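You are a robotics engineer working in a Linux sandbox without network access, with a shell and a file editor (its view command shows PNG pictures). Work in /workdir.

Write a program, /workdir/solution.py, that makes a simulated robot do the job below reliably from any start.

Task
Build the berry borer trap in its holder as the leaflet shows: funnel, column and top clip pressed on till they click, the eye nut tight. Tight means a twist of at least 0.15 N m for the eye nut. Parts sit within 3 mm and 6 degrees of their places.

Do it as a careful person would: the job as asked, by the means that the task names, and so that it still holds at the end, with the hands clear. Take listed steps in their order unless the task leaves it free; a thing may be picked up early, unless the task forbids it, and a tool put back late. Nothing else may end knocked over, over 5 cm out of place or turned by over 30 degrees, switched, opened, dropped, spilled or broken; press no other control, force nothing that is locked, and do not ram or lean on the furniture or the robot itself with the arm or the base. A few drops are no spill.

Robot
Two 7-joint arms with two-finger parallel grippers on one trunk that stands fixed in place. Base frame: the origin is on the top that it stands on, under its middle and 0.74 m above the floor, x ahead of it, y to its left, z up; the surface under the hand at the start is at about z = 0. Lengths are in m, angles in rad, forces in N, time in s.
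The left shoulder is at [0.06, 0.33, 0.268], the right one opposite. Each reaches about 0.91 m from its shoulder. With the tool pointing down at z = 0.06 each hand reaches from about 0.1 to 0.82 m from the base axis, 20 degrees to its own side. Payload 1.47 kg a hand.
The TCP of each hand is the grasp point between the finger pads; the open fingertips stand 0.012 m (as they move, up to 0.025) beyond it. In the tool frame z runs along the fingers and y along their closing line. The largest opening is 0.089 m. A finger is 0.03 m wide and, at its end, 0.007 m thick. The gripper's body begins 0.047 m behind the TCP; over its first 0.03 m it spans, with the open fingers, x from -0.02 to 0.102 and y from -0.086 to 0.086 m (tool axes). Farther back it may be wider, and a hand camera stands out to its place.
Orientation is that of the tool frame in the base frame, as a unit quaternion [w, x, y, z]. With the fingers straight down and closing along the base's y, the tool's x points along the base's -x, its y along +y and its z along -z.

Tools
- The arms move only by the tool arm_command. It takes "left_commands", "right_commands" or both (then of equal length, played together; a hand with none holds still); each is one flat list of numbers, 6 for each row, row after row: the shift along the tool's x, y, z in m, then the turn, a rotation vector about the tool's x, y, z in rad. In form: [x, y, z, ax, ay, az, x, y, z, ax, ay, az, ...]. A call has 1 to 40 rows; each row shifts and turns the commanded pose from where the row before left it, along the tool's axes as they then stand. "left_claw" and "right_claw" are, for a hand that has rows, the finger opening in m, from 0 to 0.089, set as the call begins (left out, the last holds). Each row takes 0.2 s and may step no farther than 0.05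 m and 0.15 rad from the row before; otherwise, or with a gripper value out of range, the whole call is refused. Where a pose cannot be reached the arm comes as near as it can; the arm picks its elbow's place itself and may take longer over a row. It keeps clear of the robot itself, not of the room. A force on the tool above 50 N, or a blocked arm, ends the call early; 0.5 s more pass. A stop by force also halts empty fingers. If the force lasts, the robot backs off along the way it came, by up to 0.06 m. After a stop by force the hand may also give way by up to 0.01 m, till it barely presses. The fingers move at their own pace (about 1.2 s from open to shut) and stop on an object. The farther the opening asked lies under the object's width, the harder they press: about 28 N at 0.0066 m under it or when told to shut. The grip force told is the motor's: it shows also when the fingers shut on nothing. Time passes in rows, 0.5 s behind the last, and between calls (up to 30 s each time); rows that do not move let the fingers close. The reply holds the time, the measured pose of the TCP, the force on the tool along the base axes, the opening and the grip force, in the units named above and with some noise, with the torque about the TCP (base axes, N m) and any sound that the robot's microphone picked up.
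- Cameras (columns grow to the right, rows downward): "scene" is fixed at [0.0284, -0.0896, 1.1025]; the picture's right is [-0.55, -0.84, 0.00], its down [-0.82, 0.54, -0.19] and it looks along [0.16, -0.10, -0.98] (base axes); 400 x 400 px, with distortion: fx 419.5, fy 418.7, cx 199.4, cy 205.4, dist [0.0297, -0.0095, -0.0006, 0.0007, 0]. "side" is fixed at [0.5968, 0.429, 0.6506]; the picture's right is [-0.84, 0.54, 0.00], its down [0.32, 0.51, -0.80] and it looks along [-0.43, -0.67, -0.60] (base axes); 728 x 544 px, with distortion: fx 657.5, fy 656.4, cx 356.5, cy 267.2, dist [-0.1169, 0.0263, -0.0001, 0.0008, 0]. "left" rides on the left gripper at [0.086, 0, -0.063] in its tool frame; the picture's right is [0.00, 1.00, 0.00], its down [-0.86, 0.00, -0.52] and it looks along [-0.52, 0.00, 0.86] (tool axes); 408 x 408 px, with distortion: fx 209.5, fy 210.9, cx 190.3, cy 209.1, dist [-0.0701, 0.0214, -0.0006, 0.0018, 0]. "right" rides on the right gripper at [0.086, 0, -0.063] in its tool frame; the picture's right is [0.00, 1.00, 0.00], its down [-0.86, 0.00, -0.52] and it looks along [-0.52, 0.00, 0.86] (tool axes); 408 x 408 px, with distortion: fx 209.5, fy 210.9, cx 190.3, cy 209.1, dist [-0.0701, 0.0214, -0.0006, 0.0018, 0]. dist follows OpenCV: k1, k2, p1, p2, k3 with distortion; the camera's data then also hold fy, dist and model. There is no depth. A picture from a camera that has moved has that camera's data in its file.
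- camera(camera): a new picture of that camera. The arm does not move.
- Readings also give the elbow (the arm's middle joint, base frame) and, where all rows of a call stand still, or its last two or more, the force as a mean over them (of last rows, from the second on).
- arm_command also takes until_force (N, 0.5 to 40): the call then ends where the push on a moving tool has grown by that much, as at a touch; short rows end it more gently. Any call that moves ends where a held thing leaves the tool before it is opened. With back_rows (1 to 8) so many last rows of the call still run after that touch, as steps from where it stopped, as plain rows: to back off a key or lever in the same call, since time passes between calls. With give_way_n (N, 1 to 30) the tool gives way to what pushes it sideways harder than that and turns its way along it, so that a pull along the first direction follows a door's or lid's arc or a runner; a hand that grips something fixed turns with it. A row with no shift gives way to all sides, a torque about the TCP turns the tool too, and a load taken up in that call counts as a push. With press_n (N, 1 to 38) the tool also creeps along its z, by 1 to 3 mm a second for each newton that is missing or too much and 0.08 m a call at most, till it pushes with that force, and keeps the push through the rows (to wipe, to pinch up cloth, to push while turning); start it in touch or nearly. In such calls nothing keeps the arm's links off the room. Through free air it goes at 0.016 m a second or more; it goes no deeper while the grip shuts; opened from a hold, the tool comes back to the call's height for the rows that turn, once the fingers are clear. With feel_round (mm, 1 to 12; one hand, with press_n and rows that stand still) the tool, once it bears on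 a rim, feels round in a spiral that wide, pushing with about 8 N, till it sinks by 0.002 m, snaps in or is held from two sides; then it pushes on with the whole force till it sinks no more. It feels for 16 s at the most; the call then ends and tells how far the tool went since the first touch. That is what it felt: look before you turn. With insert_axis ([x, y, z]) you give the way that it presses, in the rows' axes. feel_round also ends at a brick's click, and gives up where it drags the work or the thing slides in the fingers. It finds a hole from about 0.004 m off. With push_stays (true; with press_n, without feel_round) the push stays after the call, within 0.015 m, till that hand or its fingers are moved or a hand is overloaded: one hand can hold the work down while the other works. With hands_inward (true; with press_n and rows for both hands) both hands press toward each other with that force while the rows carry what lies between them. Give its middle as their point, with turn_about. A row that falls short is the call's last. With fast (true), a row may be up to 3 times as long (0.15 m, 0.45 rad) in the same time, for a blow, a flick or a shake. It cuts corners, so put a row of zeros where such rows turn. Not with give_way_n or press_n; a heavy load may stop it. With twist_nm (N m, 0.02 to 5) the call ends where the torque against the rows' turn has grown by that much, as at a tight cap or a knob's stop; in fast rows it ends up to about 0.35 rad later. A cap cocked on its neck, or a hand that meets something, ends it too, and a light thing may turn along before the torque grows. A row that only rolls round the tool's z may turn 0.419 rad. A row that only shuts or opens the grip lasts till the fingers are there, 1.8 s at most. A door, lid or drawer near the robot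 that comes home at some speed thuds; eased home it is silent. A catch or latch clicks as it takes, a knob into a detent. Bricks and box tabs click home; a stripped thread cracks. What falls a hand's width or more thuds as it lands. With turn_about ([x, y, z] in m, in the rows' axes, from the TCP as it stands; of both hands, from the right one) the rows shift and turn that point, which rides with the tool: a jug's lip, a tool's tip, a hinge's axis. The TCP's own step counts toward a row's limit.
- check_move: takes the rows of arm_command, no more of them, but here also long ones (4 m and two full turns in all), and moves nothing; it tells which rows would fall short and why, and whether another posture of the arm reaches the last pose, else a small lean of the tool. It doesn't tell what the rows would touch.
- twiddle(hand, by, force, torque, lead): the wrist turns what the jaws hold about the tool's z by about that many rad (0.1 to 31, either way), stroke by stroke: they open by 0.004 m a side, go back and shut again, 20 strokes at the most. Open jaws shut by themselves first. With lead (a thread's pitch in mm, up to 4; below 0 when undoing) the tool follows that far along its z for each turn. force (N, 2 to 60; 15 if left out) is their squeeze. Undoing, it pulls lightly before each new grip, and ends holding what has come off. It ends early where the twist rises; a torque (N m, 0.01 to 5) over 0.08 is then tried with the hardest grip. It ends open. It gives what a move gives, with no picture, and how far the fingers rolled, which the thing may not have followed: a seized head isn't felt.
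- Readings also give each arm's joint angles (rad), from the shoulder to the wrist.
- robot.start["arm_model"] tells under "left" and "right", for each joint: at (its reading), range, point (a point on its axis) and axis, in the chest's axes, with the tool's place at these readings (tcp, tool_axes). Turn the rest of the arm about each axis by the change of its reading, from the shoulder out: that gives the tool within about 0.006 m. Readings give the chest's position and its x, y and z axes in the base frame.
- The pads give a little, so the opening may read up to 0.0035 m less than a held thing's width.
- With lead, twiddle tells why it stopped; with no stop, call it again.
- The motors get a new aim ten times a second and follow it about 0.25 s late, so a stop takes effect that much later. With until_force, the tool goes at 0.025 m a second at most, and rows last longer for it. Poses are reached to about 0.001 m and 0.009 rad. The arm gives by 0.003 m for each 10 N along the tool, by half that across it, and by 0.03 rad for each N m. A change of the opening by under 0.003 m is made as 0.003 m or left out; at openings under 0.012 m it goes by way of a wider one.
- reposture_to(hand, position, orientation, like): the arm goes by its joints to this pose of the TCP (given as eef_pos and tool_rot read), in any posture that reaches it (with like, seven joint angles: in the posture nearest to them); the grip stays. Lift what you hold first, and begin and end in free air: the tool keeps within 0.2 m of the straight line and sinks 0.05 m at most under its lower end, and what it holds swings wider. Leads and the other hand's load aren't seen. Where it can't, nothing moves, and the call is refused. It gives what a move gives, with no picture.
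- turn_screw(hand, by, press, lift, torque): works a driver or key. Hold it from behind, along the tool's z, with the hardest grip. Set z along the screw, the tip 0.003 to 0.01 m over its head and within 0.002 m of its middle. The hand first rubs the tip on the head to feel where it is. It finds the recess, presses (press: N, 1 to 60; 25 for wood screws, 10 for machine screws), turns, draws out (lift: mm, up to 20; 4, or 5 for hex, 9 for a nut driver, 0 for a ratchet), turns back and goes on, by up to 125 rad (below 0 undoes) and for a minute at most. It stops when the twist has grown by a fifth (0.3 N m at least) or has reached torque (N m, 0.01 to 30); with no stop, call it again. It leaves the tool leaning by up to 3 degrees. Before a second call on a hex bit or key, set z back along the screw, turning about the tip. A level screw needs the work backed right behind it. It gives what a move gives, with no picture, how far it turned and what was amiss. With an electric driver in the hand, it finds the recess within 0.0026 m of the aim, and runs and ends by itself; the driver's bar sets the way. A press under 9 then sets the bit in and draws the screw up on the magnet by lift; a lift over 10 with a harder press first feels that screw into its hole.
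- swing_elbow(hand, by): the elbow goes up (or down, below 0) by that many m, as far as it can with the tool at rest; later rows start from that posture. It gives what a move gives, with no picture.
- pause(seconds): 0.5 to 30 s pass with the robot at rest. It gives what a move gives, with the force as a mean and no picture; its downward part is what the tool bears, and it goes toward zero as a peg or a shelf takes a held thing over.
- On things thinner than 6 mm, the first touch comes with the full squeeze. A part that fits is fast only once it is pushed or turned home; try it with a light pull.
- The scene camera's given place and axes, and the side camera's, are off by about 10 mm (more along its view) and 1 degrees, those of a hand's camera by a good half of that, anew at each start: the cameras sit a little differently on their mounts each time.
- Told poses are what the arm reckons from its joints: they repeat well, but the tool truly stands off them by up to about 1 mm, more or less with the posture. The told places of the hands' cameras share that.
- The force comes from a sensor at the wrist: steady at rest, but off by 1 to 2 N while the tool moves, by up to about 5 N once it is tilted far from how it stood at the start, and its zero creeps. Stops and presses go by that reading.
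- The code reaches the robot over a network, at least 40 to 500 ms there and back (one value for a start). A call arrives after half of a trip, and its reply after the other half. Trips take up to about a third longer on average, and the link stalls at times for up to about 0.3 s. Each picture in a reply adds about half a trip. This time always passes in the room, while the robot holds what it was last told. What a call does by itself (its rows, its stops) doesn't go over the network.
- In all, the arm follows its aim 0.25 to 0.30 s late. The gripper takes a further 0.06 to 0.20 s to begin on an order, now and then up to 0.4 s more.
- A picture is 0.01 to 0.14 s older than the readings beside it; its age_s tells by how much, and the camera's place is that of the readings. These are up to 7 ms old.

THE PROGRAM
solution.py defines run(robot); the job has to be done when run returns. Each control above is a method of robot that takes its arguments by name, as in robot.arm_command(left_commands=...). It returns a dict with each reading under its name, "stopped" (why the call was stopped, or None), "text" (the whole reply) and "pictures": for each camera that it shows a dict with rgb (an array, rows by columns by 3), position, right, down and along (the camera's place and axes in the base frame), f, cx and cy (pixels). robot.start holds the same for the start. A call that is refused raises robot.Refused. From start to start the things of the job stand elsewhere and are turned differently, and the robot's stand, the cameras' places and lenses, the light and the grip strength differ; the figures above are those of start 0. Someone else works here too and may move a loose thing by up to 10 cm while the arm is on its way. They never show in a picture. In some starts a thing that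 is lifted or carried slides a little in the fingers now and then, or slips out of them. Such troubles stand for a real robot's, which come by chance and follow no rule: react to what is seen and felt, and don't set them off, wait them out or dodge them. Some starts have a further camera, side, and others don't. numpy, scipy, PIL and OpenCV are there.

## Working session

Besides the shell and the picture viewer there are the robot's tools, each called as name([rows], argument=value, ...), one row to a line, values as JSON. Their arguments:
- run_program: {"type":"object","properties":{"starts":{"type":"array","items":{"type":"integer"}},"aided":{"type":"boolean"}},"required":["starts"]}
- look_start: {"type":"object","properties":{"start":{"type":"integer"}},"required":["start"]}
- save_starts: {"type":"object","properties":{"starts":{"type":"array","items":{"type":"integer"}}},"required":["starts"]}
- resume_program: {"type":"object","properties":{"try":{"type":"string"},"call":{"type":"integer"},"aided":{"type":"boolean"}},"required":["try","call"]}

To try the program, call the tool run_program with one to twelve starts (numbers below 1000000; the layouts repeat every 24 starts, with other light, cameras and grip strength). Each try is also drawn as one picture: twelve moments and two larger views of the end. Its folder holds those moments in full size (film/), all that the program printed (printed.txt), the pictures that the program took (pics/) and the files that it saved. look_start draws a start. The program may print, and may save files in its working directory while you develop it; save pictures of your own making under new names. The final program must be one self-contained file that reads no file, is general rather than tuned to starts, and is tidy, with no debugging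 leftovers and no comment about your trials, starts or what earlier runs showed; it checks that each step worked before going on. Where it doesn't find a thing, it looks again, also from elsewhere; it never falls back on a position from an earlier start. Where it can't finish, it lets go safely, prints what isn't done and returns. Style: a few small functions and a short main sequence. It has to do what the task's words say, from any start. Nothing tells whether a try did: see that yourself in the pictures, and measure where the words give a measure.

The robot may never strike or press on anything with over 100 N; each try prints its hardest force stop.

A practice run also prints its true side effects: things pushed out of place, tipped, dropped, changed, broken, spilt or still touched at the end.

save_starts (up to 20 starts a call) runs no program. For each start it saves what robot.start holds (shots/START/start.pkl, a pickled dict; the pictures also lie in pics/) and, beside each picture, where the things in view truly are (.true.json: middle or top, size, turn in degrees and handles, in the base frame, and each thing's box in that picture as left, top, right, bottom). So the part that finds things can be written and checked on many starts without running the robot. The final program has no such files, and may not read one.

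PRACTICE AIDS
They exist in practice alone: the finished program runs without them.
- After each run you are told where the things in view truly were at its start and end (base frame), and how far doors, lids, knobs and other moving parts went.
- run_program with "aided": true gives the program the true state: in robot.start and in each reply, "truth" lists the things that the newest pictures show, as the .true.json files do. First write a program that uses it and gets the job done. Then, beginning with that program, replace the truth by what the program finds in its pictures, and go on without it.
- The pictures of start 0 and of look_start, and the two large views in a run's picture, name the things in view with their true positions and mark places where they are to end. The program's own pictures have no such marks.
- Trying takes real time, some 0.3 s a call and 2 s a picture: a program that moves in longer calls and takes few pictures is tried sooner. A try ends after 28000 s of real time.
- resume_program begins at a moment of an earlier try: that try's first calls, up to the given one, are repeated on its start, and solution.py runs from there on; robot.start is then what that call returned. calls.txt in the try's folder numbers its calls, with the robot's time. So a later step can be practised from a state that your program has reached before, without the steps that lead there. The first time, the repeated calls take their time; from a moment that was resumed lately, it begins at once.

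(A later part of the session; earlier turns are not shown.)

run_program(starts=[1,2,3,5,6,7,8,9,10,12,19,21], aided=true)

```text
start 1: the program crashed; ended at 3 s after 2 calls; force stops 0; side effects: none; picture: runs/016_start1/film.png
truly, at the start (base frame, m): catch jar middle [0.177, 0.011, 0.031], turned -22.0 degrees; lift strainer middle [0.057, 0.216, 0.039], turned 144.0 degrees; trap vane middle [0.307, -0.252, 0.04], turned -87.0 degrees; trap vane middle [0.343, -0.25, 0.04], turned -87.0 degrees; trap vane middle [0.379, -0.249, 0.04], turned -87.0 degrees; trap vane middle [0.415, -0.247, 0.04], turned -87.0 degrees; lure vial middle [0.241, -0.018, 0.026], turned 30.0 degrees; rain roof middle [0.307, -0.48, 0.016], turned 66.0 degrees; trap funnel middle [0.387, 0.308, 0.038], turned -46.0 degrees; slotted column middle [0.444, -0.117, 0.018], turned 145.0 degrees; top clip middle [0.262, -0.15, 0.029], turned -2.0 degrees; eye nut middle [0.391, 0.028, 0.008], turned 109.0 degrees; leaflet middle [0.636, -0.017, 0.133], turned -79.0 degrees
truly, at the end (base frame, m): catch jar middle [0.177, 0.011, 0.031], turned -22.0 degrees; lift strainer middle [0.057, 0.216, 0.039], turned 144.0 degrees; trap vane middle [0.307, -0.252, 0.04], turned -87.0 degrees; trap vane middle [0.343, -0.25, 0.04], turned -87.0 degrees; trap vane middle [0.379, -0.249, 0.04], turned -87.0 degrees; trap vane middle [0.415, -0.247, 0.04], turned -87.0 degrees; lure vial middle [0.241, -0.018, 0.026], turned 30.0 degrees; rain roof middle [0.307, -0.48, 0.016], turned 66.0 degrees; trap funnel middle [0.387, 0.308, 0.038], turned -46.0 degrees; slotted column middle [0.444, -0.117, 0.018], turned 145.0 degrees; top clip middle [0.262, -0.15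, 0.029], turned -2.0 degrees; eye nut middle [0.391, 0.028, 0.008], turned 109.0 degrees; leaflet middle [0.636, -0.017, 0.133], turned -79.0 degrees
Traceback (most recent call last):
  File "solution.py", line 668, in run
    arm.go_to_any((shift(0.32,0.62*arm.chain.points[0,1],0.4)@spin(Z,0.3)@roll@DOWN)[None],beside=arm.other.body()) if k else arm.go_to_any((shift(0.32,0.62*arm.chain.points[0,1],0.4)@spin(Z,0.3)@roll@DOWN)[None],beside=np.zeros((0,4)))
                                                                                                                              ~~~~~~~~~~~~~^^^^^^^^^^^^^^^^^^^^^^^^^^^^^^^^^^^^^^^^^^^^^^^^^^^^^^^^^^^^^^^^^^^^^^^^^^^^^^^^^^^^^^^^^^^^^^^^^
  File "solution.py", line 619, in go_to_any
    raise Trouble(f"the {self.hand} arm reaches none of the places it should go to")
<run_path>.Trouble: the left arm reaches none of the places it should go to

start 2: the program crashed; ended at 4 s after 2 calls; force stops 0; side effects: none; picture: runs/016_start2/film.png
truly, at the start (base frame, m): catch jar middle [0.054, 0.123, 0.031], turned -124.0 degrees; lift strainer middle [0.231, -0.133, 0.039], turned -46.0 degrees; trap vane middle [0.271, -0.454, 0.04], turned -91.0 degrees; trap vane middle [0.307, -0.454, 0.04], turned -91.0 degrees; trap vane middle [0.343, -0.455, 0.04], turned -91.0 degrees; trap vane middle [0.379, -0.456, 0.04], turned -91.0 degrees; lure vial middle [0.222, -0.247, 0.026], turned 33.0 degrees; rain roof middle [0.307, -0.609, 0.016], turned 71.0 degrees; trap funnel middle [0.374, 0.024, 0.038], turned -143.0 degrees; slotted column middle [0.386, -0.335, 0.018], turned -73.0 degrees; top clip middle [0.41, -0.201, 0.029], turned -16.0 degrees; eye nut middle [0.085, 0.03, 0.008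], turned 1.0 degrees; leaflet middle [0.599, -0.317, 0.133], turned -83.0 degrees
truly, at the end (base frame, m): catch jar middle [0.054, 0.123, 0.031], turned -124.0 degrees; lift strainer middle [0.231, -0.133, 0.039], turned -46.0 degrees; trap vane middle [0.271, -0.454, 0.04], turned -91.0 degrees; trap vane middle [0.307, -0.454, 0.04], turned -91.0 degrees; trap vane middle [0.343, -0.455, 0.04], turned -91.0 degrees; trap vane middle [0.379, -0.456, 0.04], turned -91.0 degrees; lure vial middle [0.222, -0.247, 0.026], turned 33.0 degrees; rain roof middle [0.307, -0.609, 0.016], turned 71.0 degrees; trap funnel middle [0.374, 0.024, 0.038], turned -143.0 degrees; slotted column middle [0.386, -0.335, 0.018], turned -73.0 degrees; top clip middle [0.41, -0.201, 0.029], turned -16.0 degrees; eye nut middle [0.085, 0.03, 0.008], turned 1.0 degrees; leaflet middle [0.599, -0.317, 0.133], turned -83.0 degrees
Traceback (most recent call last):
  File "solution.py", line 668, in run
    arm.go_to_any((shift(0.32,0.62*arm.chain.points[0,1],0.4)@spin(Z,0.3)@roll@DOWN)[None],beside=arm.other.body()) if k else arm.go_to_any((shift(0.32,0.62*arm.chain.points[0,1],0.4)@spin(Z,0.3)@roll@DOWN)[None],beside=np.zeros((0,4)))
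                                                                                                                              ~~~~~~~~~~~~~^^^^^^^^^^^^^^^^^^^^^^^^^^^^^^^^^^^^^^^^^^^^^^^^^^^^^^^^^^^^^^^^^^^^^^^^^^^^^^^^^^^^^^^^^^^^^^^^^
  File "solution.py", line 619, in go_to_any
    raise Trouble(f"the {self.hand} arm reaches none of the places it should go to")
<run_path>.Trouble: the left arm reaches none of the places it should go to

start 3: the program crashed; ended at 3 s after 2 calls; force stops 0; side effects: none; picture: runs/016_start3/film.png
truly, at the start (base frame, m): catch jar middle [0.135, 0.021, 0.031], turned -76.0 degrees; lift strainer middle [0.46, 0.141, 0.039], turned -175.0 degrees; trap vane middle [0.326, -0.395, 0.04], turned -85.0 degrees; trap vane middle [0.362, -0.392, 0.04], turned -85.0 degrees; trap vane middle [0.398, -0.389, 0.04], turned -85.0 degrees; trap vane middle [0.434, -0.386, 0.04], turned -85.0 degrees; lure vial middle [0.434, -0.115, 0.026], turned 143.0 degrees; rain roof middle [0.359, -0.606, 0.016], turned 24.0 degrees; trap funnel middle [0.29, 0.083, 0.038], turned 123.0 degrees; slotted column middle [0.281, -0.335, 0.018], turned -177.0 degrees; top clip middle [0.19, -0.444, 0.029], turned -45.0 degrees; eye nut middle [0.42, -0.047, 0.008], turned -158.0 degrees; leaflet middle [0.605, -0.26, 0.133], turned -89.0 degrees
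truly, at the end (base frame, m): catch jar middle [0.135, 0.021, 0.031], turned -76.0 degrees; lift strainer middle [0.46, 0.141, 0.039], turned -175.0 degrees; trap vane middle [0.326, -0.395, 0.04], turned -85.0 degrees; trap vane middle [0.362, -0.392, 0.04], turned -85.0 degrees; trap vane middle [0.398, -0.389, 0.04], turned -85.0 degrees; trap vane middle [0.434, -0.386, 0.04], turned -85.0 degrees; lure vial middle [0.434, -0.115, 0.026], turned 143.0 degrees; rain roof middle [0.359, -0.606, 0.016], turned 24.0 degrees; trap funnel middle [0.29, 0.083, 0.038], turned 123.0 degrees; slotted column middle [0.281, -0.335, 0.018], turned -177.0 degrees; top clip middle [0.19, -0.444, 0.029], turned -45.0 degrees; eye nut middle [0.42, -0.047, 0.008], turned -158.0 degrees; leaflet middle [0.605, -0.26, 0.133], turned -89.0 degrees
Traceback (most recent call last):
  File "solution.py", line 668, in run
    arm.go_to_any((shift(0.32,0.62*arm.chain.points[0,1],0.4)@spin(Z,0.3)@roll@DOWN)[None],beside=arm.other.body()) if k else arm.go_to_any((shift(0.32,0.62*arm.chain.points[0,1],0.4)@spin(Z,0.3)@roll@DOWN)[None],beside=np.zeros((0,4)))
                                                                                                                              ~~~~~~~~~~~~~^^^^^^^^^^^^^^^^^^^^^^^^^^^^^^^^^^^^^^^^^^^^^^^^^^^^^^^^^^^^^^^^^^^^^^^^^^^^^^^^^^^^^^^^^^^^^^^^^
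  File "solution.py", line 619, in go_to_any
    raise Trouble(f"the {self.hand} arm reaches none of the places it should go to")
<run_path>.Trouble: the left arm reaches none of the places it should go to

start 5: the program crashed; ended at 3 s after 2 calls; force stops 0; side effects: none; picture: runs/016_start5/film.png
truly, at the start (base frame, m): catch jar middle [0.19, -0.197, 0.031], turned -80.0 degrees; lift strainer middle [0.048, -0.189, 0.039], turned -82.0 degrees; trap vane middle [0.288, -0.468, 0.04], turned -90.0 degrees; trap vane middle [0.324, -0.468, 0.04], turned -90.0 degrees; trap vane middle [0.36, -0.468, 0.04], turned -90.0 degrees; trap vane middle [0.396, -0.468, 0.04], turned -90.0 degrees; lure vial middle [0.106, -0.489, 0.026], turned 74.0 degrees; rain roof middle [0.361, -0.666, 0.016], turned 164.0 degrees; trap funnel middle [0.271, 0.038, 0.038], turned -84.0 degrees; slotted column middle [0.479, -0.356, 0.018], turned 87.0 degrees; top clip middle [0.296, -0.131, 0.029], turned -178.0 degrees; eye nut middle [0.401, 0.154, 0.008], turned -86.0 degrees; leaflet middle [0.612, -0.237, 0.133], turned -86.0 degrees
truly, at the end (base frame, m): catch jar middle [0.19, -0.197, 0.031], turned -80.0 degrees; lift strainer middle [0.048, -0.189, 0.039], turned -82.0 degrees; trap vane middle [0.288, -0.468, 0.04], turned -90.0 degrees; trap vane middle [0.324, -0.468, 0.04], turned -90.0 degrees; trap vane middle [0.36, -0.468, 0.04], turned -90.0 degrees; trap vane middle [0.396, -0.468, 0.04], turned -90.0 degrees; lure vial middle [0.106, -0.489, 0.026], turned 74.0 degrees; rain roof middle [0.361, -0.666, 0.016], turned 164.0 degrees; trap funnel middle [0.271, 0.038, 0.038], turned -84.0 degrees; slotted column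 middle [0.479, -0.356, 0.018], turned 87.0 degrees; top clip middle [0.296, -0.131, 0.029], turned -178.0 degrees; eye nut middle [0.401, 0.154, 0.008], turned -86.0 degrees; leaflet middle [0.612, -0.237, 0.133], turned -86.0 degrees
Traceback (most recent call last):
  File "solution.py", line 668, in run
    arm.go_to_any((shift(0.32,0.62*arm.chain.points[0,1],0.4)@spin(Z,0.3)@roll@DOWN)[None],beside=arm.other.body()) if k else arm.go_to_any((shift(0.32,0.62*arm.chain.points[0,1],0.4)@spin(Z,0.3)@roll@DOWN)[None],beside=np.zeros((0,4)))
                                                                                                                              ~~~~~~~~~~~~~^^^^^^^^^^^^^^^^^^^^^^^^^^^^^^^^^^^^^^^^^^^^^^^^^^^^^^^^^^^^^^^^^^^^^^^^^^^^^^^^^^^^^^^^^^^^^^^^^
  File "solution.py", line 619, in go_to_any
    raise Trouble(f"the {self.hand} arm reaches none of the places it should go to")
<run_path>.Trouble: the left arm reaches none of the places it should go to

start 6: the program crashed; ended at 3 s after 2 calls; force stops 0; side effects: none; picture: runs/016_start6/film.png
truly, at the start (base frame, m): catch jar middle [0.183, -0.251, 0.031], turned 171.0 degrees; lift strainer middle [0.349, 0.252, 0.039], turned -137.0 degrees; trap vane middle [0.245, -0.379, 0.04], turned -91.0 degrees; trap vane middle [0.281, -0.379, 0.04], turned -91.0 degrees; trap vane middle [0.317, -0.38, 0.04], turned -91.0 degrees; trap vane middle [0.353, -0.381, 0.04], turned -91.0 degrees; lure vial middle [0.171, -0.194, 0.026], turned -71.0 degrees; rain roof middle [0.203, -0.543, 0.016], turned 175.0 degrees; trap funnel middle [0.201, 0.076, 0.038], turned -128.0 degrees; slotted column middle [0.386, -0.199, 0.018], turned 156.0 degrees; top clip middle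 [0.103, -0.1, 0.029], turned -48.0 degrees; eye nut middle [0.432, 0.069, 0.008], turned 37.0 degrees; leaflet middle [0.601, -0.125, 0.133], turned -101.0 degrees
truly, at the end (base frame, m): catch jar middle [0.183, -0.251, 0.031], turned 171.0 degrees; lift strainer middle [0.349, 0.252, 0.039], turned -137.0 degrees; trap vane middle [0.245, -0.379, 0.04], turned -91.0 degrees; trap vane middle [0.281, -0.379, 0.04], turned -91.0 degrees; trap vane middle [0.317, -0.38, 0.04], turned -91.0 degrees; trap vane middle [0.353, -0.381, 0.04], turned -91.0 degrees; lure vial middle [0.171, -0.194, 0.026], turned -71.0 degrees; rain roof middle [0.203, -0.543, 0.016], turned 175.0 degrees; trap funnel middle [0.201, 0.076, 0.038], turned -128.0 degrees; slotted column middle [0.386, -0.199, 0.018], turned 156.0 degrees; top clip middle [0.103, -0.1, 0.029], turned -48.0 degrees; eye nut middle [0.432, 0.069, 0.008], turned 37.0 degrees; leaflet middle [0.601, -0.125, 0.133], turned -101.0 degrees
Traceback (most recent call last):
  File "solution.py", line 668, in run
    arm.go_to_any((shift(0.32,0.62*arm.chain.points[0,1],0.4)@spin(Z,0.3)@roll@DOWN)[None],beside=arm.other.body()) if k else arm.go_to_any((shift(0.32,0.62*arm.chain.points[0,1],0.4)@spin(Z,0.3)@roll@DOWN)[None],beside=np.zeros((0,4)))
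                                                                                                                              ~~~~~~~~~~~~~^^^^^^^^^^^^^^^^^^^^^^^^^^^^^^^^^^^^^^^^^^^^^^^^^^^^^^^^^^^^^^^^^^^^^^^^^^^^^^^^^^^^^^^^^^^^^^^^^
  File "solution.py", line 619, in go_to_any
    raise Trouble(f"the {self.hand} arm reaches none of the places it should go to")
<run_path>.Trouble: the left arm reaches none of the places it should go to

start 7: the program crashed; ended at 4 s after 2 calls; force stops 0; side effects: none; picture: runs/016_start7/film.png
truly, at the start (base frame, m): catch jar middle [0.124, -0.118, 0.031], turned 156.0 degrees; lift strainer middle [0.397, -0.086, 0.039], turned 30.0 degrees; trap vane middle [0.309, -0.225, 0.04], turned -85.0 degrees; trap vane middle [0.345, -0.222, 0.04], turned -85.0 degrees; trap vane middle [0.381, -0.219, 0.04], turned -85.0 degrees; trap vane middle [0.417, -0.216, 0.04], turned -85.0 degrees; lure vial middle [0.169, -0.053, 0.026], turned 99.0 degrees; rain roof middle [0.3, -0.366, 0.016], turned 55.0 degrees; trap funnel middle [0.269, 0.106, 0.038], turned 118.0 degrees; slotted column middle [0.404, 0.191, 0.018], turned 68.0 degrees; top clip middle [0.158, -0.223, 0.029], turned 47.0 degrees; eye nut middle [0.086, 0.067, 0.008], turned -86.0 degrees; leaflet middle [0.616, -0.065, 0.133], turned -79.0 degrees
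truly, at the end (base frame, m): catch jar middle [0.124, -0.118, 0.031], turned 156.0 degrees; lift strainer middle [0.397, -0.086, 0.039], turned 30.0 degrees; trap vane middle [0.309, -0.225, 0.04], turned -85.0 degrees; trap vane middle [0.345, -0.222, 0.04], turned -85.0 degrees; trap vane middle [0.381, -0.219, 0.04], turned -85.0 degrees; trap vane middle [0.417, -0.216, 0.04], turned -85.0 degrees; lure vial middle [0.169, -0.053, 0.026], turned 99.0 degrees; rain roof middle [0.3, -0.366, 0.016], turned 55.0 degrees; trap funnel middle [0.269, 0.106, 0.038], turned 118.0 degrees; slotted column middle [0.404, 0.191, 0.018], turned 68.0 degrees; top clip middle [0.158, -0.223, 0.029], turned 47.0 degrees; eye nut middle [0.086, 0.067, 0.008], turned -86.0 degrees; leaflet middle [0.616, -0.065, 0.133], turned -79.0 degrees
Traceback (most recent call last):
  File "solution.py", line 668, in run
    arm.go_to_any((shift(0.32,0.62*arm.chain.points[0,1],0.4)@spin(Z,0.3)@roll@DOWN)[None],beside=arm.other.body()) if k else arm.go_to_any((shift(0.32,0.62*arm.chain.points[0,1],0.4)@spin(Z,0.3)@roll@DOWN)[None],beside=np.zeros((0,4)))
                                                                                                                              ~~~~~~~~~~~~~^^^^^^^^^^^^^^^^^^^^^^^^^^^^^^^^^^^^^^^^^^^^^^^^^^^^^^^^^^^^^^^^^^^^^^^^^^^^^^^^^^^^^^^^^^^^^^^^^
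  File "solution.py", line 619, in go_to_any
    raise Trouble(f"the {self.hand} arm reaches none of the places it should go to")
<run_path>.Trouble: the left arm reaches none of the places it should go to

start 8: the program crashed; ended at 3 s after 2 calls; force stops 0; side effects: none; picture: runs/016_start8/film.png
truly, at the start (base frame, m): catch jar middle [0.159, -0.126, 0.031], turned -108.0 degrees; lift strainer middle [-0.006, 0.178, 0.039], turned 160.0 degrees; trap vane middle [0.434, -0.274, 0.04], turned -39.0 degrees; trap vane middle [0.456, -0.246, 0.04], turned -39.0 degrees; trap vane middle [0.479, -0.218, 0.04], turned -39.0 degrees; trap vane middle [0.502, -0.19, 0.04], turned -39.0 degrees; lure vial middle [0.097, -0.067, 0.026], turned 56.0 degrees; rain roof middle [0.609, -0.349, 0.016], turned -151.0 degrees; trap funnel middle [0.124, 0.095, 0.038], turned -72.0 degrees; slotted column middle [0.228, -0.409, 0.018], turned 76.0 degrees; top clip middle [0.354, -0.215, 0.029], turned 73.0 degrees; eye nut middle [-0.008, -0.216, 0.008], turned 96.0 degrees; leaflet middle [0.55, 0.035, 0.133], turned -37.0 degrees
truly, at the end (base frame, m): catch jar middle [0.159, -0.126, 0.031], turned -108.0 degrees; lift strainer middle [-0.006, 0.178, 0.039], turned 160.0 degrees; trap vane middle [0.434, -0.274, 0.04], turned -39.0 degrees; trap vane middle [0.456, -0.246, 0.04], turned -39.0 degrees; trap vane middle [0.479, -0.218, 0.04], turned -39.0 degrees; trap vane middle [0.502, -0.19, 0.04], turned -39.0 degrees; lure vial middle [0.097, -0.067, 0.026], turned 56.0 degrees; rain roof middle [0.609, -0.349, 0.016], turned -151.0 degrees; trap funnel middle [0.124, 0.095, 0.038], turned -72.0 degrees; slotted column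 middle [0.228, -0.409, 0.018], turned 76.0 degrees; top clip middle [0.354, -0.215, 0.029], turned 73.0 degrees; eye nut middle [-0.008, -0.216, 0.008], turned 96.0 degrees; leaflet middle [0.55, 0.035, 0.133], turned -37.0 degrees
Traceback (most recent call last):
  File "solution.py", line 668, in run
    arm.go_to_any((shift(0.32,0.62*arm.chain.points[0,1],0.4)@spin(Z,0.3)@roll@DOWN)[None],beside=arm.other.body()) if k else arm.go_to_any((shift(0.32,0.62*arm.chain.points[0,1],0.4)@spin(Z,0.3)@roll@DOWN)[None],beside=np.zeros((0,4)))
                                                                                                                              ~~~~~~~~~~~~~^^^^^^^^^^^^^^^^^^^^^^^^^^^^^^^^^^^^^^^^^^^^^^^^^^^^^^^^^^^^^^^^^^^^^^^^^^^^^^^^^^^^^^^^^^^^^^^^^
  File "solution.py", line 619, in go_to_any
    raise Trouble(f"the {self.hand} arm reaches none of the places it should go to")
<run_path>.Trouble: the left arm reaches none of the places it should go to

start 9: the program crashed; ended at 3 s after 2 calls; force stops 0; side effects: none; picture: runs/016_start9/film.png
truly, at the start (base frame, m): catch jar middle [0.16, -0.209, 0.031], turned 161.0 degrees; lift strainer middle [0.324, 0.231, 0.039], turned 172.0 degrees; trap vane middle [0.272, -0.409, 0.04], turned -89.0 degrees; trap vane middle [0.308, -0.408, 0.04], turned -89.0 degrees; trap vane middle [0.344, -0.407, 0.04], turned -89.0 degrees; trap vane middle [0.38, -0.407, 0.04], turned -89.0 degrees; lure vial middle [0.427, -0.49, 0.026], turned -141.0 degrees; rain roof middle [0.384, -0.645, 0.016], turned -171.0 degrees; trap funnel middle [0.208, 0.04, 0.038], turned -82.0 degrees; slotted column middle [0.407, -0.281, 0.018], turned 77.0 degrees; top clip middle [0.339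, -0.015, 0.029], turned -35.0 degrees; eye nut middle [0.153, -0.096, 0.008], turned -79.0 degrees; leaflet middle [0.606, -0.247, 0.133], turned -96.0 degrees
truly, at the end (base frame, m): catch jar middle [0.16, -0.209, 0.031], turned 161.0 degrees; lift strainer middle [0.324, 0.231, 0.039], turned 172.0 degrees; trap vane middle [0.272, -0.409, 0.04], turned -89.0 degrees; trap vane middle [0.308, -0.408, 0.04], turned -89.0 degrees; trap vane middle [0.344, -0.407, 0.04], turned -89.0 degrees; trap vane middle [0.38, -0.407, 0.04], turned -89.0 degrees; lure vial middle [0.427, -0.49, 0.026], turned -141.0 degrees; rain roof middle [0.384, -0.645, 0.016], turned -171.0 degrees; trap funnel middle [0.208, 0.04, 0.038], turned -82.0 degrees; slotted column middle [0.407, -0.281, 0.018], turned 77.0 degrees; top clip middle [0.339, -0.015, 0.029], turned -35.0 degrees; eye nut middle [0.153, -0.096, 0.008], turned -79.0 degrees; leaflet middle [0.606, -0.247, 0.133], turned -96.0 degrees
Traceback (most recent call last):
  File "solution.py", line 668, in run
    arm.go_to_any((shift(0.32,0.62*arm.chain.points[0,1],0.4)@spin(Z,0.3)@roll@DOWN)[None],beside=arm.other.body()) if k else arm.go_to_any((shift(0.32,0.62*arm.chain.points[0,1],0.4)@spin(Z,0.3)@roll@DOWN)[None],beside=np.zeros((0,4)))
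                                                                                                                              ~~~~~~~~~~~~~^^^^^^^^^^^^^^^^^^^^^^^^^^^^^^^^^^^^^^^^^^^^^^^^^^^^^^^^^^^^^^^^^^^^^^^^^^^^^^^^^^^^^^^^^^^^^^^^^
  File "solution.py", line 619, in go_to_any
    raise Trouble(f"the {self.hand} arm reaches none of the places it should go to")
<run_path>.Trouble: the left arm reaches none of the places it should go to

start 10: the program crashed; ended at 3 s after 2 calls; force stops 0; side effects: none; picture: runs/016_start10/film.png
truly, at the start (base frame, m): catch jar middle [0.227, -0.034, 0.031], turned 130.0 degrees; lift strainer middle [0.25, -0.311, 0.039], turned 85.0 degrees; trap vane middle [0.243, -0.395, 0.04], turned -89.0 degrees; trap vane middle [0.279, -0.394, 0.04], turned -89.0 degrees; trap vane middle [0.315, -0.393, 0.04], turned -89.0 degrees; trap vane middle [0.351, -0.392, 0.04], turned -89.0 degrees; lure vial middle [0.163, -0.575, 0.026], turned -48.0 degrees; rain roof middle [0.473, -0.501, 0.016], turned -82.0 degrees; trap funnel middle [0.243, 0.094, 0.038], turned 87.0 degrees; slotted column middle [0.371, -0.222, 0.018], turned -179.0 degrees; top clip middle [0.129, -0.076, 0.029], turned 109.0 degrees; eye nut middle [0.028, 0.077, 0.008], turned 0.0 degrees; leaflet middle [0.544, -0.179, 0.133], turned -84.0 degrees
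truly, at the end (base frame, m): catch jar middle [0.227, -0.034, 0.031], turned 130.0 degrees; lift strainer middle [0.25, -0.311, 0.039], turned 85.0 degrees; trap vane middle [0.243, -0.395, 0.04], turned -89.0 degrees; trap vane middle [0.279, -0.394, 0.04], turned -89.0 degrees; trap vane middle [0.315, -0.393, 0.04], turned -89.0 degrees; trap vane middle [0.351, -0.392, 0.04], turned -89.0 degrees; lure vial middle [0.163, -0.575, 0.026], turned -48.0 degrees; rain roof middle [0.473, -0.501, 0.016], turned -82.0 degrees; trap funnel middle [0.243, 0.094, 0.038], turned 87.0 degrees; slotted column middle [0.371, -0.222, 0.018], turned -179.0 degrees; top clip middle [0.129, -0.076, 0.029], turned 109.0 degrees; eye nut middle [0.028, 0.077, 0.008], turned 0.0 degrees; leaflet middle [0.544, -0.179, 0.133], turned -84.0 degrees
Traceback (most recent call last):
  File "solution.py", line 668, in run
    arm.go_to_any((shift(0.32,0.62*arm.chain.points[0,1],0.4)@spin(Z,0.3)@roll@DOWN)[None],beside=arm.other.body()) if k else arm.go_to_any((shift(0.32,0.62*arm.chain.points[0,1],0.4)@spin(Z,0.3)@roll@DOWN)[None],beside=np.zeros((0,4)))
                                                                                                                              ~~~~~~~~~~~~~^^^^^^^^^^^^^^^^^^^^^^^^^^^^^^^^^^^^^^^^^^^^^^^^^^^^^^^^^^^^^^^^^^^^^^^^^^^^^^^^^^^^^^^^^^^^^^^^^
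  File "solution.py", line 619, in go_to_any
    raise Trouble(f"the {self.hand} arm reaches none of the places it should go to")
<run_path>.Trouble: the left arm reaches none of the places it should go to

start 12: the program crashed; ended at 4 s after 2 calls; force stops 0; side effects: none; picture: runs/016_start12/film.png
truly, at the start (base frame, m): catch jar middle [0.252, -0.399, 0.031], turned -25.0 degrees; lift strainer middle [-0.051, -0.082, 0.039], turned 120.0 degrees; trap vane middle [0.462, -0.382, 0.04], turned -44.0 degrees; trap vane middle [0.487, -0.356, 0.04], turned -44.0 degrees; trap vane middle [0.512, -0.33, 0.04], turned -44.0 degrees; trap vane middle [0.537, -0.305, 0.04], turned -44.0 degrees; lure vial middle [0.382, -0.322, 0.026], turned -44.0 degrees; rain roof middle [0.565, -0.603, 0.016], turned -39.0 degrees; trap funnel middle [0.225, -0.064, 0.038], turned 71.0 degrees; slotted column middle [0.371, -0.496, 0.018], turned 120.0 degrees; top clip middle [0.467, -0.196, 0.029], turned 134.0 degrees; eye nut middle [0.064, -0.123, 0.008], turned 102.0 degrees; leaflet middle [0.462, 0.057, 0.133], turned -41.0 degrees
truly, at the end (base frame, m): catch jar middle [0.252, -0.399, 0.031], turned -25.0 degrees; lift strainer middle [-0.051, -0.082, 0.039], turned 120.0 degrees; trap vane middle [0.462, -0.382, 0.04], turned -44.0 degrees; trap vane middle [0.487, -0.356, 0.04], turned -44.0 degrees; trap vane middle [0.512, -0.33, 0.04], turned -44.0 degrees; trap vane middle [0.537, -0.305, 0.04], turned -44.0 degrees; lure vial middle [0.382, -0.322, 0.026], turned -44.0 degrees; rain roof middle [0.565, -0.603, 0.016], turned -39.0 degrees; trap funnel middle [0.225, -0.064, 0.038], turned 71.0 degrees; slotted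 column middle [0.371, -0.496, 0.018], turned 120.0 degrees; top clip middle [0.467, -0.196, 0.029], turned 134.0 degrees; eye nut middle [0.064, -0.123, 0.008], turned 102.0 degrees; leaflet middle [0.462, 0.057, 0.133], turned -41.0 degrees
Traceback (most recent call last):
  File "solution.py", line 668, in run
    arm.go_to_any((shift(0.32,0.62*arm.chain.points[0,1],0.4)@spin(Z,0.3)@roll@DOWN)[None],beside=arm.other.body()) if k else arm.go_to_any((shift(0.32,0.62*arm.chain.points[0,1],0.4)@spin(Z,0.3)@roll@DOWN)[None],beside=np.zeros((0,4)))
                                                                                                                              ~~~~~~~~~~~~~^^^^^^^^^^^^^^^^^^^^^^^^^^^^^^^^^^^^^^^^^^^^^^^^^^^^^^^^^^^^^^^^^^^^^^^^^^^^^^^^^^^^^^^^^^^^^^^^^
  File "solution.py", line 619, in go_to_any
    raise Trouble(f"the {self.hand} arm reaches none of the places it should go to")
<run_path>.Trouble: the left arm reaches none of the places it should go to

start 19: the program crashed; ended at 3 s after 2 calls; force stops 0; side effects: none; picture: runs/016_start19/film.png
truly, at the start (base frame, m): catch jar middle [0.423, -0.217, 0.031], turned -54.0 degrees; lift strainer middle [0.141, -0.089, 0.039], turned -77.0 degrees; trap vane middle [0.496, -0.304, 0.04], turned -39.0 degrees; trap vane middle [0.518, -0.275, 0.04], turned -39.0 degrees; trap vane middle [0.541, -0.247, 0.04], turned -39.0 degrees; trap vane middle [0.564, -0.219, 0.04], turned -39.0 degrees; lure vial middle [0.57, -0.159, 0.026], turned 142.0 degrees; rain roof middle [0.433, -0.41, 0.016], turned 28.0 degrees; trap funnel middle [0.07, 0.126, 0.038], turned 125.0 degrees; slotted column middle [0.472, -0.116, 0.018], turned 20.0 degrees; top clip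 middle [0.691, -0.337, 0.029], turned -160.0 degrees; eye nut middle [0.356, -0.047, 0.008], turned -60.0 degrees; leaflet middle [0.524, 0.063, 0.133], turned -40.0 degrees
truly, at the end (base frame, m): catch jar middle [0.423, -0.217, 0.031], turned -54.0 degrees; lift strainer middle [0.141, -0.089, 0.039], turned -77.0 degrees; trap vane middle [0.496, -0.304, 0.04], turned -39.0 degrees; trap vane middle [0.518, -0.275, 0.04], turned -39.0 degrees; trap vane middle [0.541, -0.247, 0.04], turned -39.0 degrees; trap vane middle [0.564, -0.219, 0.04], turned -39.0 degrees; lure vial middle [0.57, -0.159, 0.026], turned 142.0 degrees; rain roof middle [0.433, -0.41, 0.016], turned 28.0 degrees; trap funnel middle [0.07, 0.126, 0.038], turned 125.0 degrees; slotted column middle [0.472, -0.116, 0.018], turned 20.0 degrees; top clip middle [0.691, -0.337, 0.029], turned -160.0 degrees; eye nut middle [0.356, -0.047, 0.008], turned -60.0 degrees; leaflet middle [0.524, 0.063, 0.133], turned -40.0 degrees
Traceback (most recent call last):
  File "solution.py", line 668, in run
    arm.go_to_any((shift(0.32,0.62*arm.chain.points[0,1],0.4)@spin(Z,0.3)@roll@DOWN)[None],beside=arm.other.body()) if k else arm.go_to_any((shift(0.32,0.62*arm.chain.points[0,1],0.4)@spin(Z,0.3)@roll@DOWN)[None],beside=np.zeros((0,4)))
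                                                                                                                              ~~~~~~~~~~~~~^^^^^^^^^^^^^^^^^^^^^^^^^^^^^^^^^^^^^^^^^^^^^^^^^^^^^^^^^^^^^^^^^^^^^^^^^^^^^^^^^^^^^^^^^^^^^^^^^
  File "solution.py", line 619, in go_to_any
    raise Trouble(f"the {self.hand} arm reaches none of the places it should go to")
<run_path>.Trouble: the left arm reaches none of the places it should go to

start 21: the program crashed; ended at 3 s after 2 calls; force stops 0; side effects: none; picture: runs/016_start21/film.png
truly, at the start (base frame, m): catch jar middle [0.404, -0.216, 0.031], turned 92.0 degrees; lift strainer middle [0.215, -0.078, 0.039], turned 106.0 degrees; trap vane middle [0.71, -0.064, 0.04], turned -3.0 degrees; trap vane middle [0.712, -0.028, 0.04], turned -3.0 degrees; trap vane middle [0.714, 0.008, 0.04], turned -3.0 degrees; trap vane middle [0.716, 0.044, 0.04], turned -3.0 degrees; lure vial middle [0.38, -0.043, 0.026], turned 167.0 degrees; rain roof middle [0.868, -0.231, 0.016], turned -103.0 degrees; trap funnel middle [0.265, 0.169, 0.038], turned 79.0 degrees; slotted column middle [0.7, -0.186, 0.018], turned -20.0 degrees; top clip middle [0.42, -0.141, 0.029], turned -92.0 degrees; eye nut middle [0.049, -0.192, 0.008], turned 8.0 degrees; leaflet middle [0.624, 0.211, 0.133], turned -11.0 degrees
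truly, at the end (base frame, m): catch jar middle [0.404, -0.216, 0.031], turned 92.0 degrees; lift strainer middle [0.215, -0.078, 0.039], turned 106.0 degrees; trap vane middle [0.71, -0.064, 0.04], turned -3.0 degrees; trap vane middle [0.712, -0.028, 0.04], turned -3.0 degrees; trap vane middle [0.714, 0.008, 0.04], turned -3.0 degrees; trap vane middle [0.716, 0.044, 0.04], turned -3.0 degrees; lure vial middle [0.38, -0.043, 0.026], turned 167.0 degrees; rain roof middle [0.868, -0.231, 0.016], turned -103.0 degrees; trap funnel middle [0.265, 0.169, 0.038], turned 79.0 degrees; slotted column middle [0.7, -0.186, 0.018], turned -20.0 degrees; top clip middle [0.42, -0.141, 0.029], turned -92.0 degrees; eye nut middle [0.049, -0.192, 0.008], turned 8.0 degrees; leaflet middle [0.624, 0.211, 0.133], turned -11.0 degrees
Traceback (most recent call last):
  File "solution.py", line 668, in run
    arm.go_to_any((shift(0.32,0.62*arm.chain.points[0,1],0.4)@spin(Z,0.3)@roll@DOWN)[None],beside=arm.other.body()) if k else arm.go_to_any((shift(0.32,0.62*arm.chain.points[0,1],0.4)@spin(Z,0.3)@roll@DOWN)[None],beside=np.zeros((0,4)))
                                                                                                                              ~~~~~~~~~~~~~^^^^^^^^^^^^^^^^^^^^^^^^^^^^^^^^^^^^^^^^^^^^^^^^^^^^^^^^^^^^^^^^^^^^^^^^^^^^^^^^^^^^^^^^^^^^^^^^^
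  File "solution.py", line 619, in go_to_any
    raise Trouble(f"the {self.hand} arm reaches none of the places it should go to")
<run_path>.Trouble: the left arm reaches none of the places it should go to
```

```bash
ls /workdir/runs
```

```text
002_start1
004_start0
005_start0
006_start0
007_start0
009_start0
010_start0
011_start0
012_start0
013_start0
014_start0
015_start0
016_start1
016_start10
016_start12
016_start19
016_start2
016_start21
016_start3
016_start5
016_start6
016_start7
016_start8
016_start9
```

```bash
cd /workdir; ls; wc -l src/* dev/* old/* tmp/*.py
```

```text
dev
old
pics
runs
shots
solution.py
src
start0
tmp
    81 src/a_poses.py
   123 src/b_shapes.py
   139 src/c_things.py
    21 src/d_sight.py
   276 src/e_arms.py
    20 src/f_cell.py
    11 dev/collect1.py
    17 dev/ex1.py
    52 dev/ex2.py
    18 dev/ex3.py
    40 dev/ex4.py
    82 dev/exlib.py
    82 dev/kin1.py
    89 dev/lib0.py
    33 dev/models.py
    63 dev/p0_geom.py
    95 dev/p1_shape.py
    25 dev/st1.py
    62 dev/st12.py
    35 dev/st2.py
    25 dev/st3.py
    14 dev/st4.py
    26 dev/st5.py
    30 dev/view0.py
    17 old/ex1.py
    52 old/ex2.py
    18 old/ex3.py
    40 old/ex4.py
    82 old/exlib.py
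    82 old/kin1.py
    89 old/lib0.py
    33 old/models.py
    63 old/p0_geom.py
    95 old/p1_shape.py
    25 old/st1.py
    62 old/st12.py
    35 old/st2.py
    25 old/st3.py
    14 old/st4.py
    26 old/st5.py
    30 old/view0.py
     5 tmp/base.py
     5 tmp/base2.py
    88 tmp/bundle.py
    14 tmp/m.py
    11 tmp/mont.py
    17 tmp/sheet.py
     3 tmp/t.py
  2390 total
```

```bash
cd /workdir; cat src/a_poses.py src/b_shapes.py
```

```text
"""Build the berry borer trap in its holder.

Every thing is a small solid model whose edges are fitted to the pictures of the hand cameras.
One hand sets a part while the other watches from the side, so the part is aligned to its seat
as both are seen; a part that lies the wrong way round is passed from hand to hand.
"""
import itertools
from dataclasses import dataclass
from functools import cached_property

import cv2
import numpy as np
from scipy import ndimage
from scipy.sparse.csgraph import dijkstra
from scipy.spatial.distance import cdist
from scipy.spatial.transform import Rotation

PI = np.pi
MM = 0.001
DEG = PI / 180
X, Y, Z = np.eye(3)


class Trouble(Exception):
    """A step did not go as planned."""


# ---------------------------------------------------------------- poses (4 x 4 matrices, or stacks of them)

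def unit(v):
    return v / np.linalg.norm(v, axis=-1, keepdims=True)


def pose(position=(0, 0, 0), turn=(0, 0, 0)):
    """The pose at a position, turned by a rotation vector or a rotation matrix."""
    T = np.eye(4)
    T[:3, :3] = turn if np.ndim(turn) == 2 else cv2.Rodrigues(np.array(turn, float))[0]
    T[:3, 3] = position
    return T


def shift(x=0.0, y=0.0, z=0.0):
    return pose((x, y, z))


def spin(axis, angle):
    return pose(turn=axis * angle)


def spins(count):
    return np.array([spin(Z, 2 * PI * k / count) for k in range(count)])


inv = np.linalg.inv


def apply(T, points):
    return points @ T[:3, :3].T + T[:3, 3]


def turn_of(T):
    return Rotation.from_matrix(T[..., :3, :3]).as_rotvec()


def lean_of(T, upright=Z):
    """The angle between a pose's z axis and a direction."""
    return np.arccos(np.clip(T[..., :3, 2] @ upright, -1, 1))


def gap(A, B):
    """Distance and angle between two poses."""
    return np.linalg.norm(A[..., :3, 3] - B[..., :3, 3], axis=-1), np.linalg.norm(turn_of(inv(A) @ B), axis=-1)


def between(A, B, share):
    """The pose that share of the straight way from A to B."""
    return pose(A[:3, 3] + share * (B[:3, 3] - A[:3, 3]), (A @ pose(turn=share * turn_of(inv(A) @ B)))[:3, :3])


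DOWN = spin(X, PI)


# ---------------------------------------------------------------- solids

def polygon(corners):
    angles = np.arange(corners) * 2 * PI / corners
    return np.c_[np.cos(angles), np.sin(angles)] / 2


SQUARE, ROUND, DISC = np.array([[1, -1], [1, 1], [-1, 1], [-1, -1]]) / 2, polygon(24), polygon(48)


def loft(outline, *levels):
    """A convex solid: an outline, scaled and lifted by each (size, z) of levels. Sizes in mm."""
    return np.array([np.c_[outline * size, np.full(len(outline), z)] for size, z in levels]) * MM


def box(x, y, z):
    """A box between the given bounds, in mm."""
    return loft(SQUARE * [x[1] - x[0], y[1] - y[0]] + [sum(x) / 2, sum(y) / 2], (1, z[0]), (1, z[1]))


def fourfold(*solids):
    return [apply(turn, solid) for turn in spins(4) for solid in solids]


def tube(outer, inner, z):
    return fourfold(box((inner / 2, outer / 2), (-outer / 2, outer / 2), z))


def hoop(radius, thickness, z):
    """A ring that stands in the x-z plane, as twelve straight pieces."""
    section = loft(polygon(12), (thickness, 0))[0] + radius * MM * X
    sections = [apply(shift(z=z * MM) @ spin(Y, -k * PI / 6), section) for k in range(13)]
    return [np.array(pair) for pair in zip(sections, sections[1:])]


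def bounding_planes(solid):
    """The planes (normal, offset) of a solid's bottom, its sides and its top."""
    ahead = np.roll(solid, -1, 1)
    sides = np.cross(ahead[:-1] - solid[1:], ahead[1:] - solid[:-1]).reshape(-1, 3)
    caps = np.cross(solid[[0, -1], 1] - solid[[0, -1], 0], solid[[0, -1], 2] - solid[[0, -1], 1])
    normals = unit(np.vstack([-caps[0], sides, caps[1]]))
    return np.c_[normals, (normals @ solid.reshape(-1, 3).T).max(1)]


def edges_of(solid):
    """Each edge as (from, to, index of one face, index of the other)."""
    rings, corners = solid.shape[:2]

    def face(ring, corner):
        return min(1 + ring * corners + corner % corners, 1 + (rings - 1) * corners) if ring >= 0 else 0

    for ring, corner in itertools.product(range(rings), range(corners)):
        yield solid[ring, corner], solid[ring, (corner + 1) % corners], face(ring - 1, corner), face(ring, corner)
        if ring < rings - 1:
            yield solid[ring, corner], solid[ring + 1, corner], face(ring, corner - 1), face(ring, corner)


class Shape:
    """A union of convex solids."""

    def __init__(self, *solids):
        self.solids = solids
        planes = [bounding_planes(solid) for solid in solids]
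        self.normals, self.offsets = np.vstack(planes)[:, :3], np.vstack(planes)[:, 3]
        self.starts = np.cumsum([0] + [len(p) for p in planes[:-1]])
        self.corners = np.vstack([solid.reshape(-1, 3) for solid in solids])
        self.low, self.high = self.corners.min(0), self.corners.max(0)
        self.middle, self.radius = (self.low + self.high) / 2, np.linalg.norm(self.high - self.low) / 2

    def box_distance(self, points):
        outside = np.maximum(self.low - points, points - self.high)
        return np.linalg.norm(np.maximum(outside, 0), axis=-1) + np.minimum(outside.max(-1), 0)

    def distance(self, points):
        """A close lower bound of each point's distance, below zero inside."""
        return np.maximum.reduceat(points @ self.normals.T - self.offsets, self.starts, axis=1).min(1)

    def hides(self, points, eye, margin):
        """Whether the shape, grown by a margin, lies between each point and the eye."""
        rate = (eye - points) @ self.normals.T + 1e-12
        share = (self.offsets + margin - points @ self.normals.T) / rate
        enter = np.maximum.reduceat(np.where(rate < 0, share, 0), self.starts, axis=1)
        leave = np.minimum.reduceat(np.where(rate > 0, share, 1), self.starts, axis=1)
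        return (np.maximum(enter, 0) < np.minimum(leave, 1)).any(1)

    @cached_property
    def edges(self):
        """Points along the free edges, each with its edge's direction and the normals of its two faces."""
        samples = []
        for solid, start in zip(self.solids, self.starts):
            for a, b, i, j in edges_of(solid):
                count = max(1, round(np.linalg.norm(b - a) / (1 * MM + self.radius / 40)))
                faces = self.normals[start + i], self.normals[start + j]
                samples += [(a + (b - a) * (k + 0.5) / count, unit(b - a), *faces) for k in range(count)]
        points, along, first, second = samples = np.array(samples).transpose(1, 0, 2)
        free = [self.distance(points + 0.2 * MM * (one - 0.4 * other)) > 0
                for one, other in ((first, second), (second, first))]
        return samples[:, free[0] & free[1]]

    def outline(self, eye):
        """The edge points that show from the eye as a contour or a sharp crease, and their directions."""
        points, along, first, second = self.edges
        a, b = ((eye - points) * first).sum(1), ((eye - points) * second).sum(1)
        crease = (np.minimum(a, b) > 0) & ((first * second).sum(1) < 0.5)
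        index = np.flatnonzero((a * b < 0) | crease)
        index = index[~self.hides(points[index], eye, -0.1 * MM)]
        return points[index], along[index]

    @cached_property
    def filling(self):
        """Points spread through the inside."""
        points = np.random.default_rng(0).uniform(self.low, self.high, (4000, 3))
        return points[self.distance(points) < 0][:60]

    @cached_property
    def balls(self):
        """Balls (x, y, z, radius) that cover the shape."""
        points = np.vstack([self.corners, self.edges[0]])
        cells = np.unique(np.floor((points - self.middle) / (0.3 * self.radius)), axis=0, return_inverse=True)[1]
        groups = [points[cells.ravel() == cell] for cell in range(cells.max() + 1)]
        return np.array([(*g.mean(0), np.linalg.norm(g - g.mean(0), axis=1).max()) for g in groups])
```

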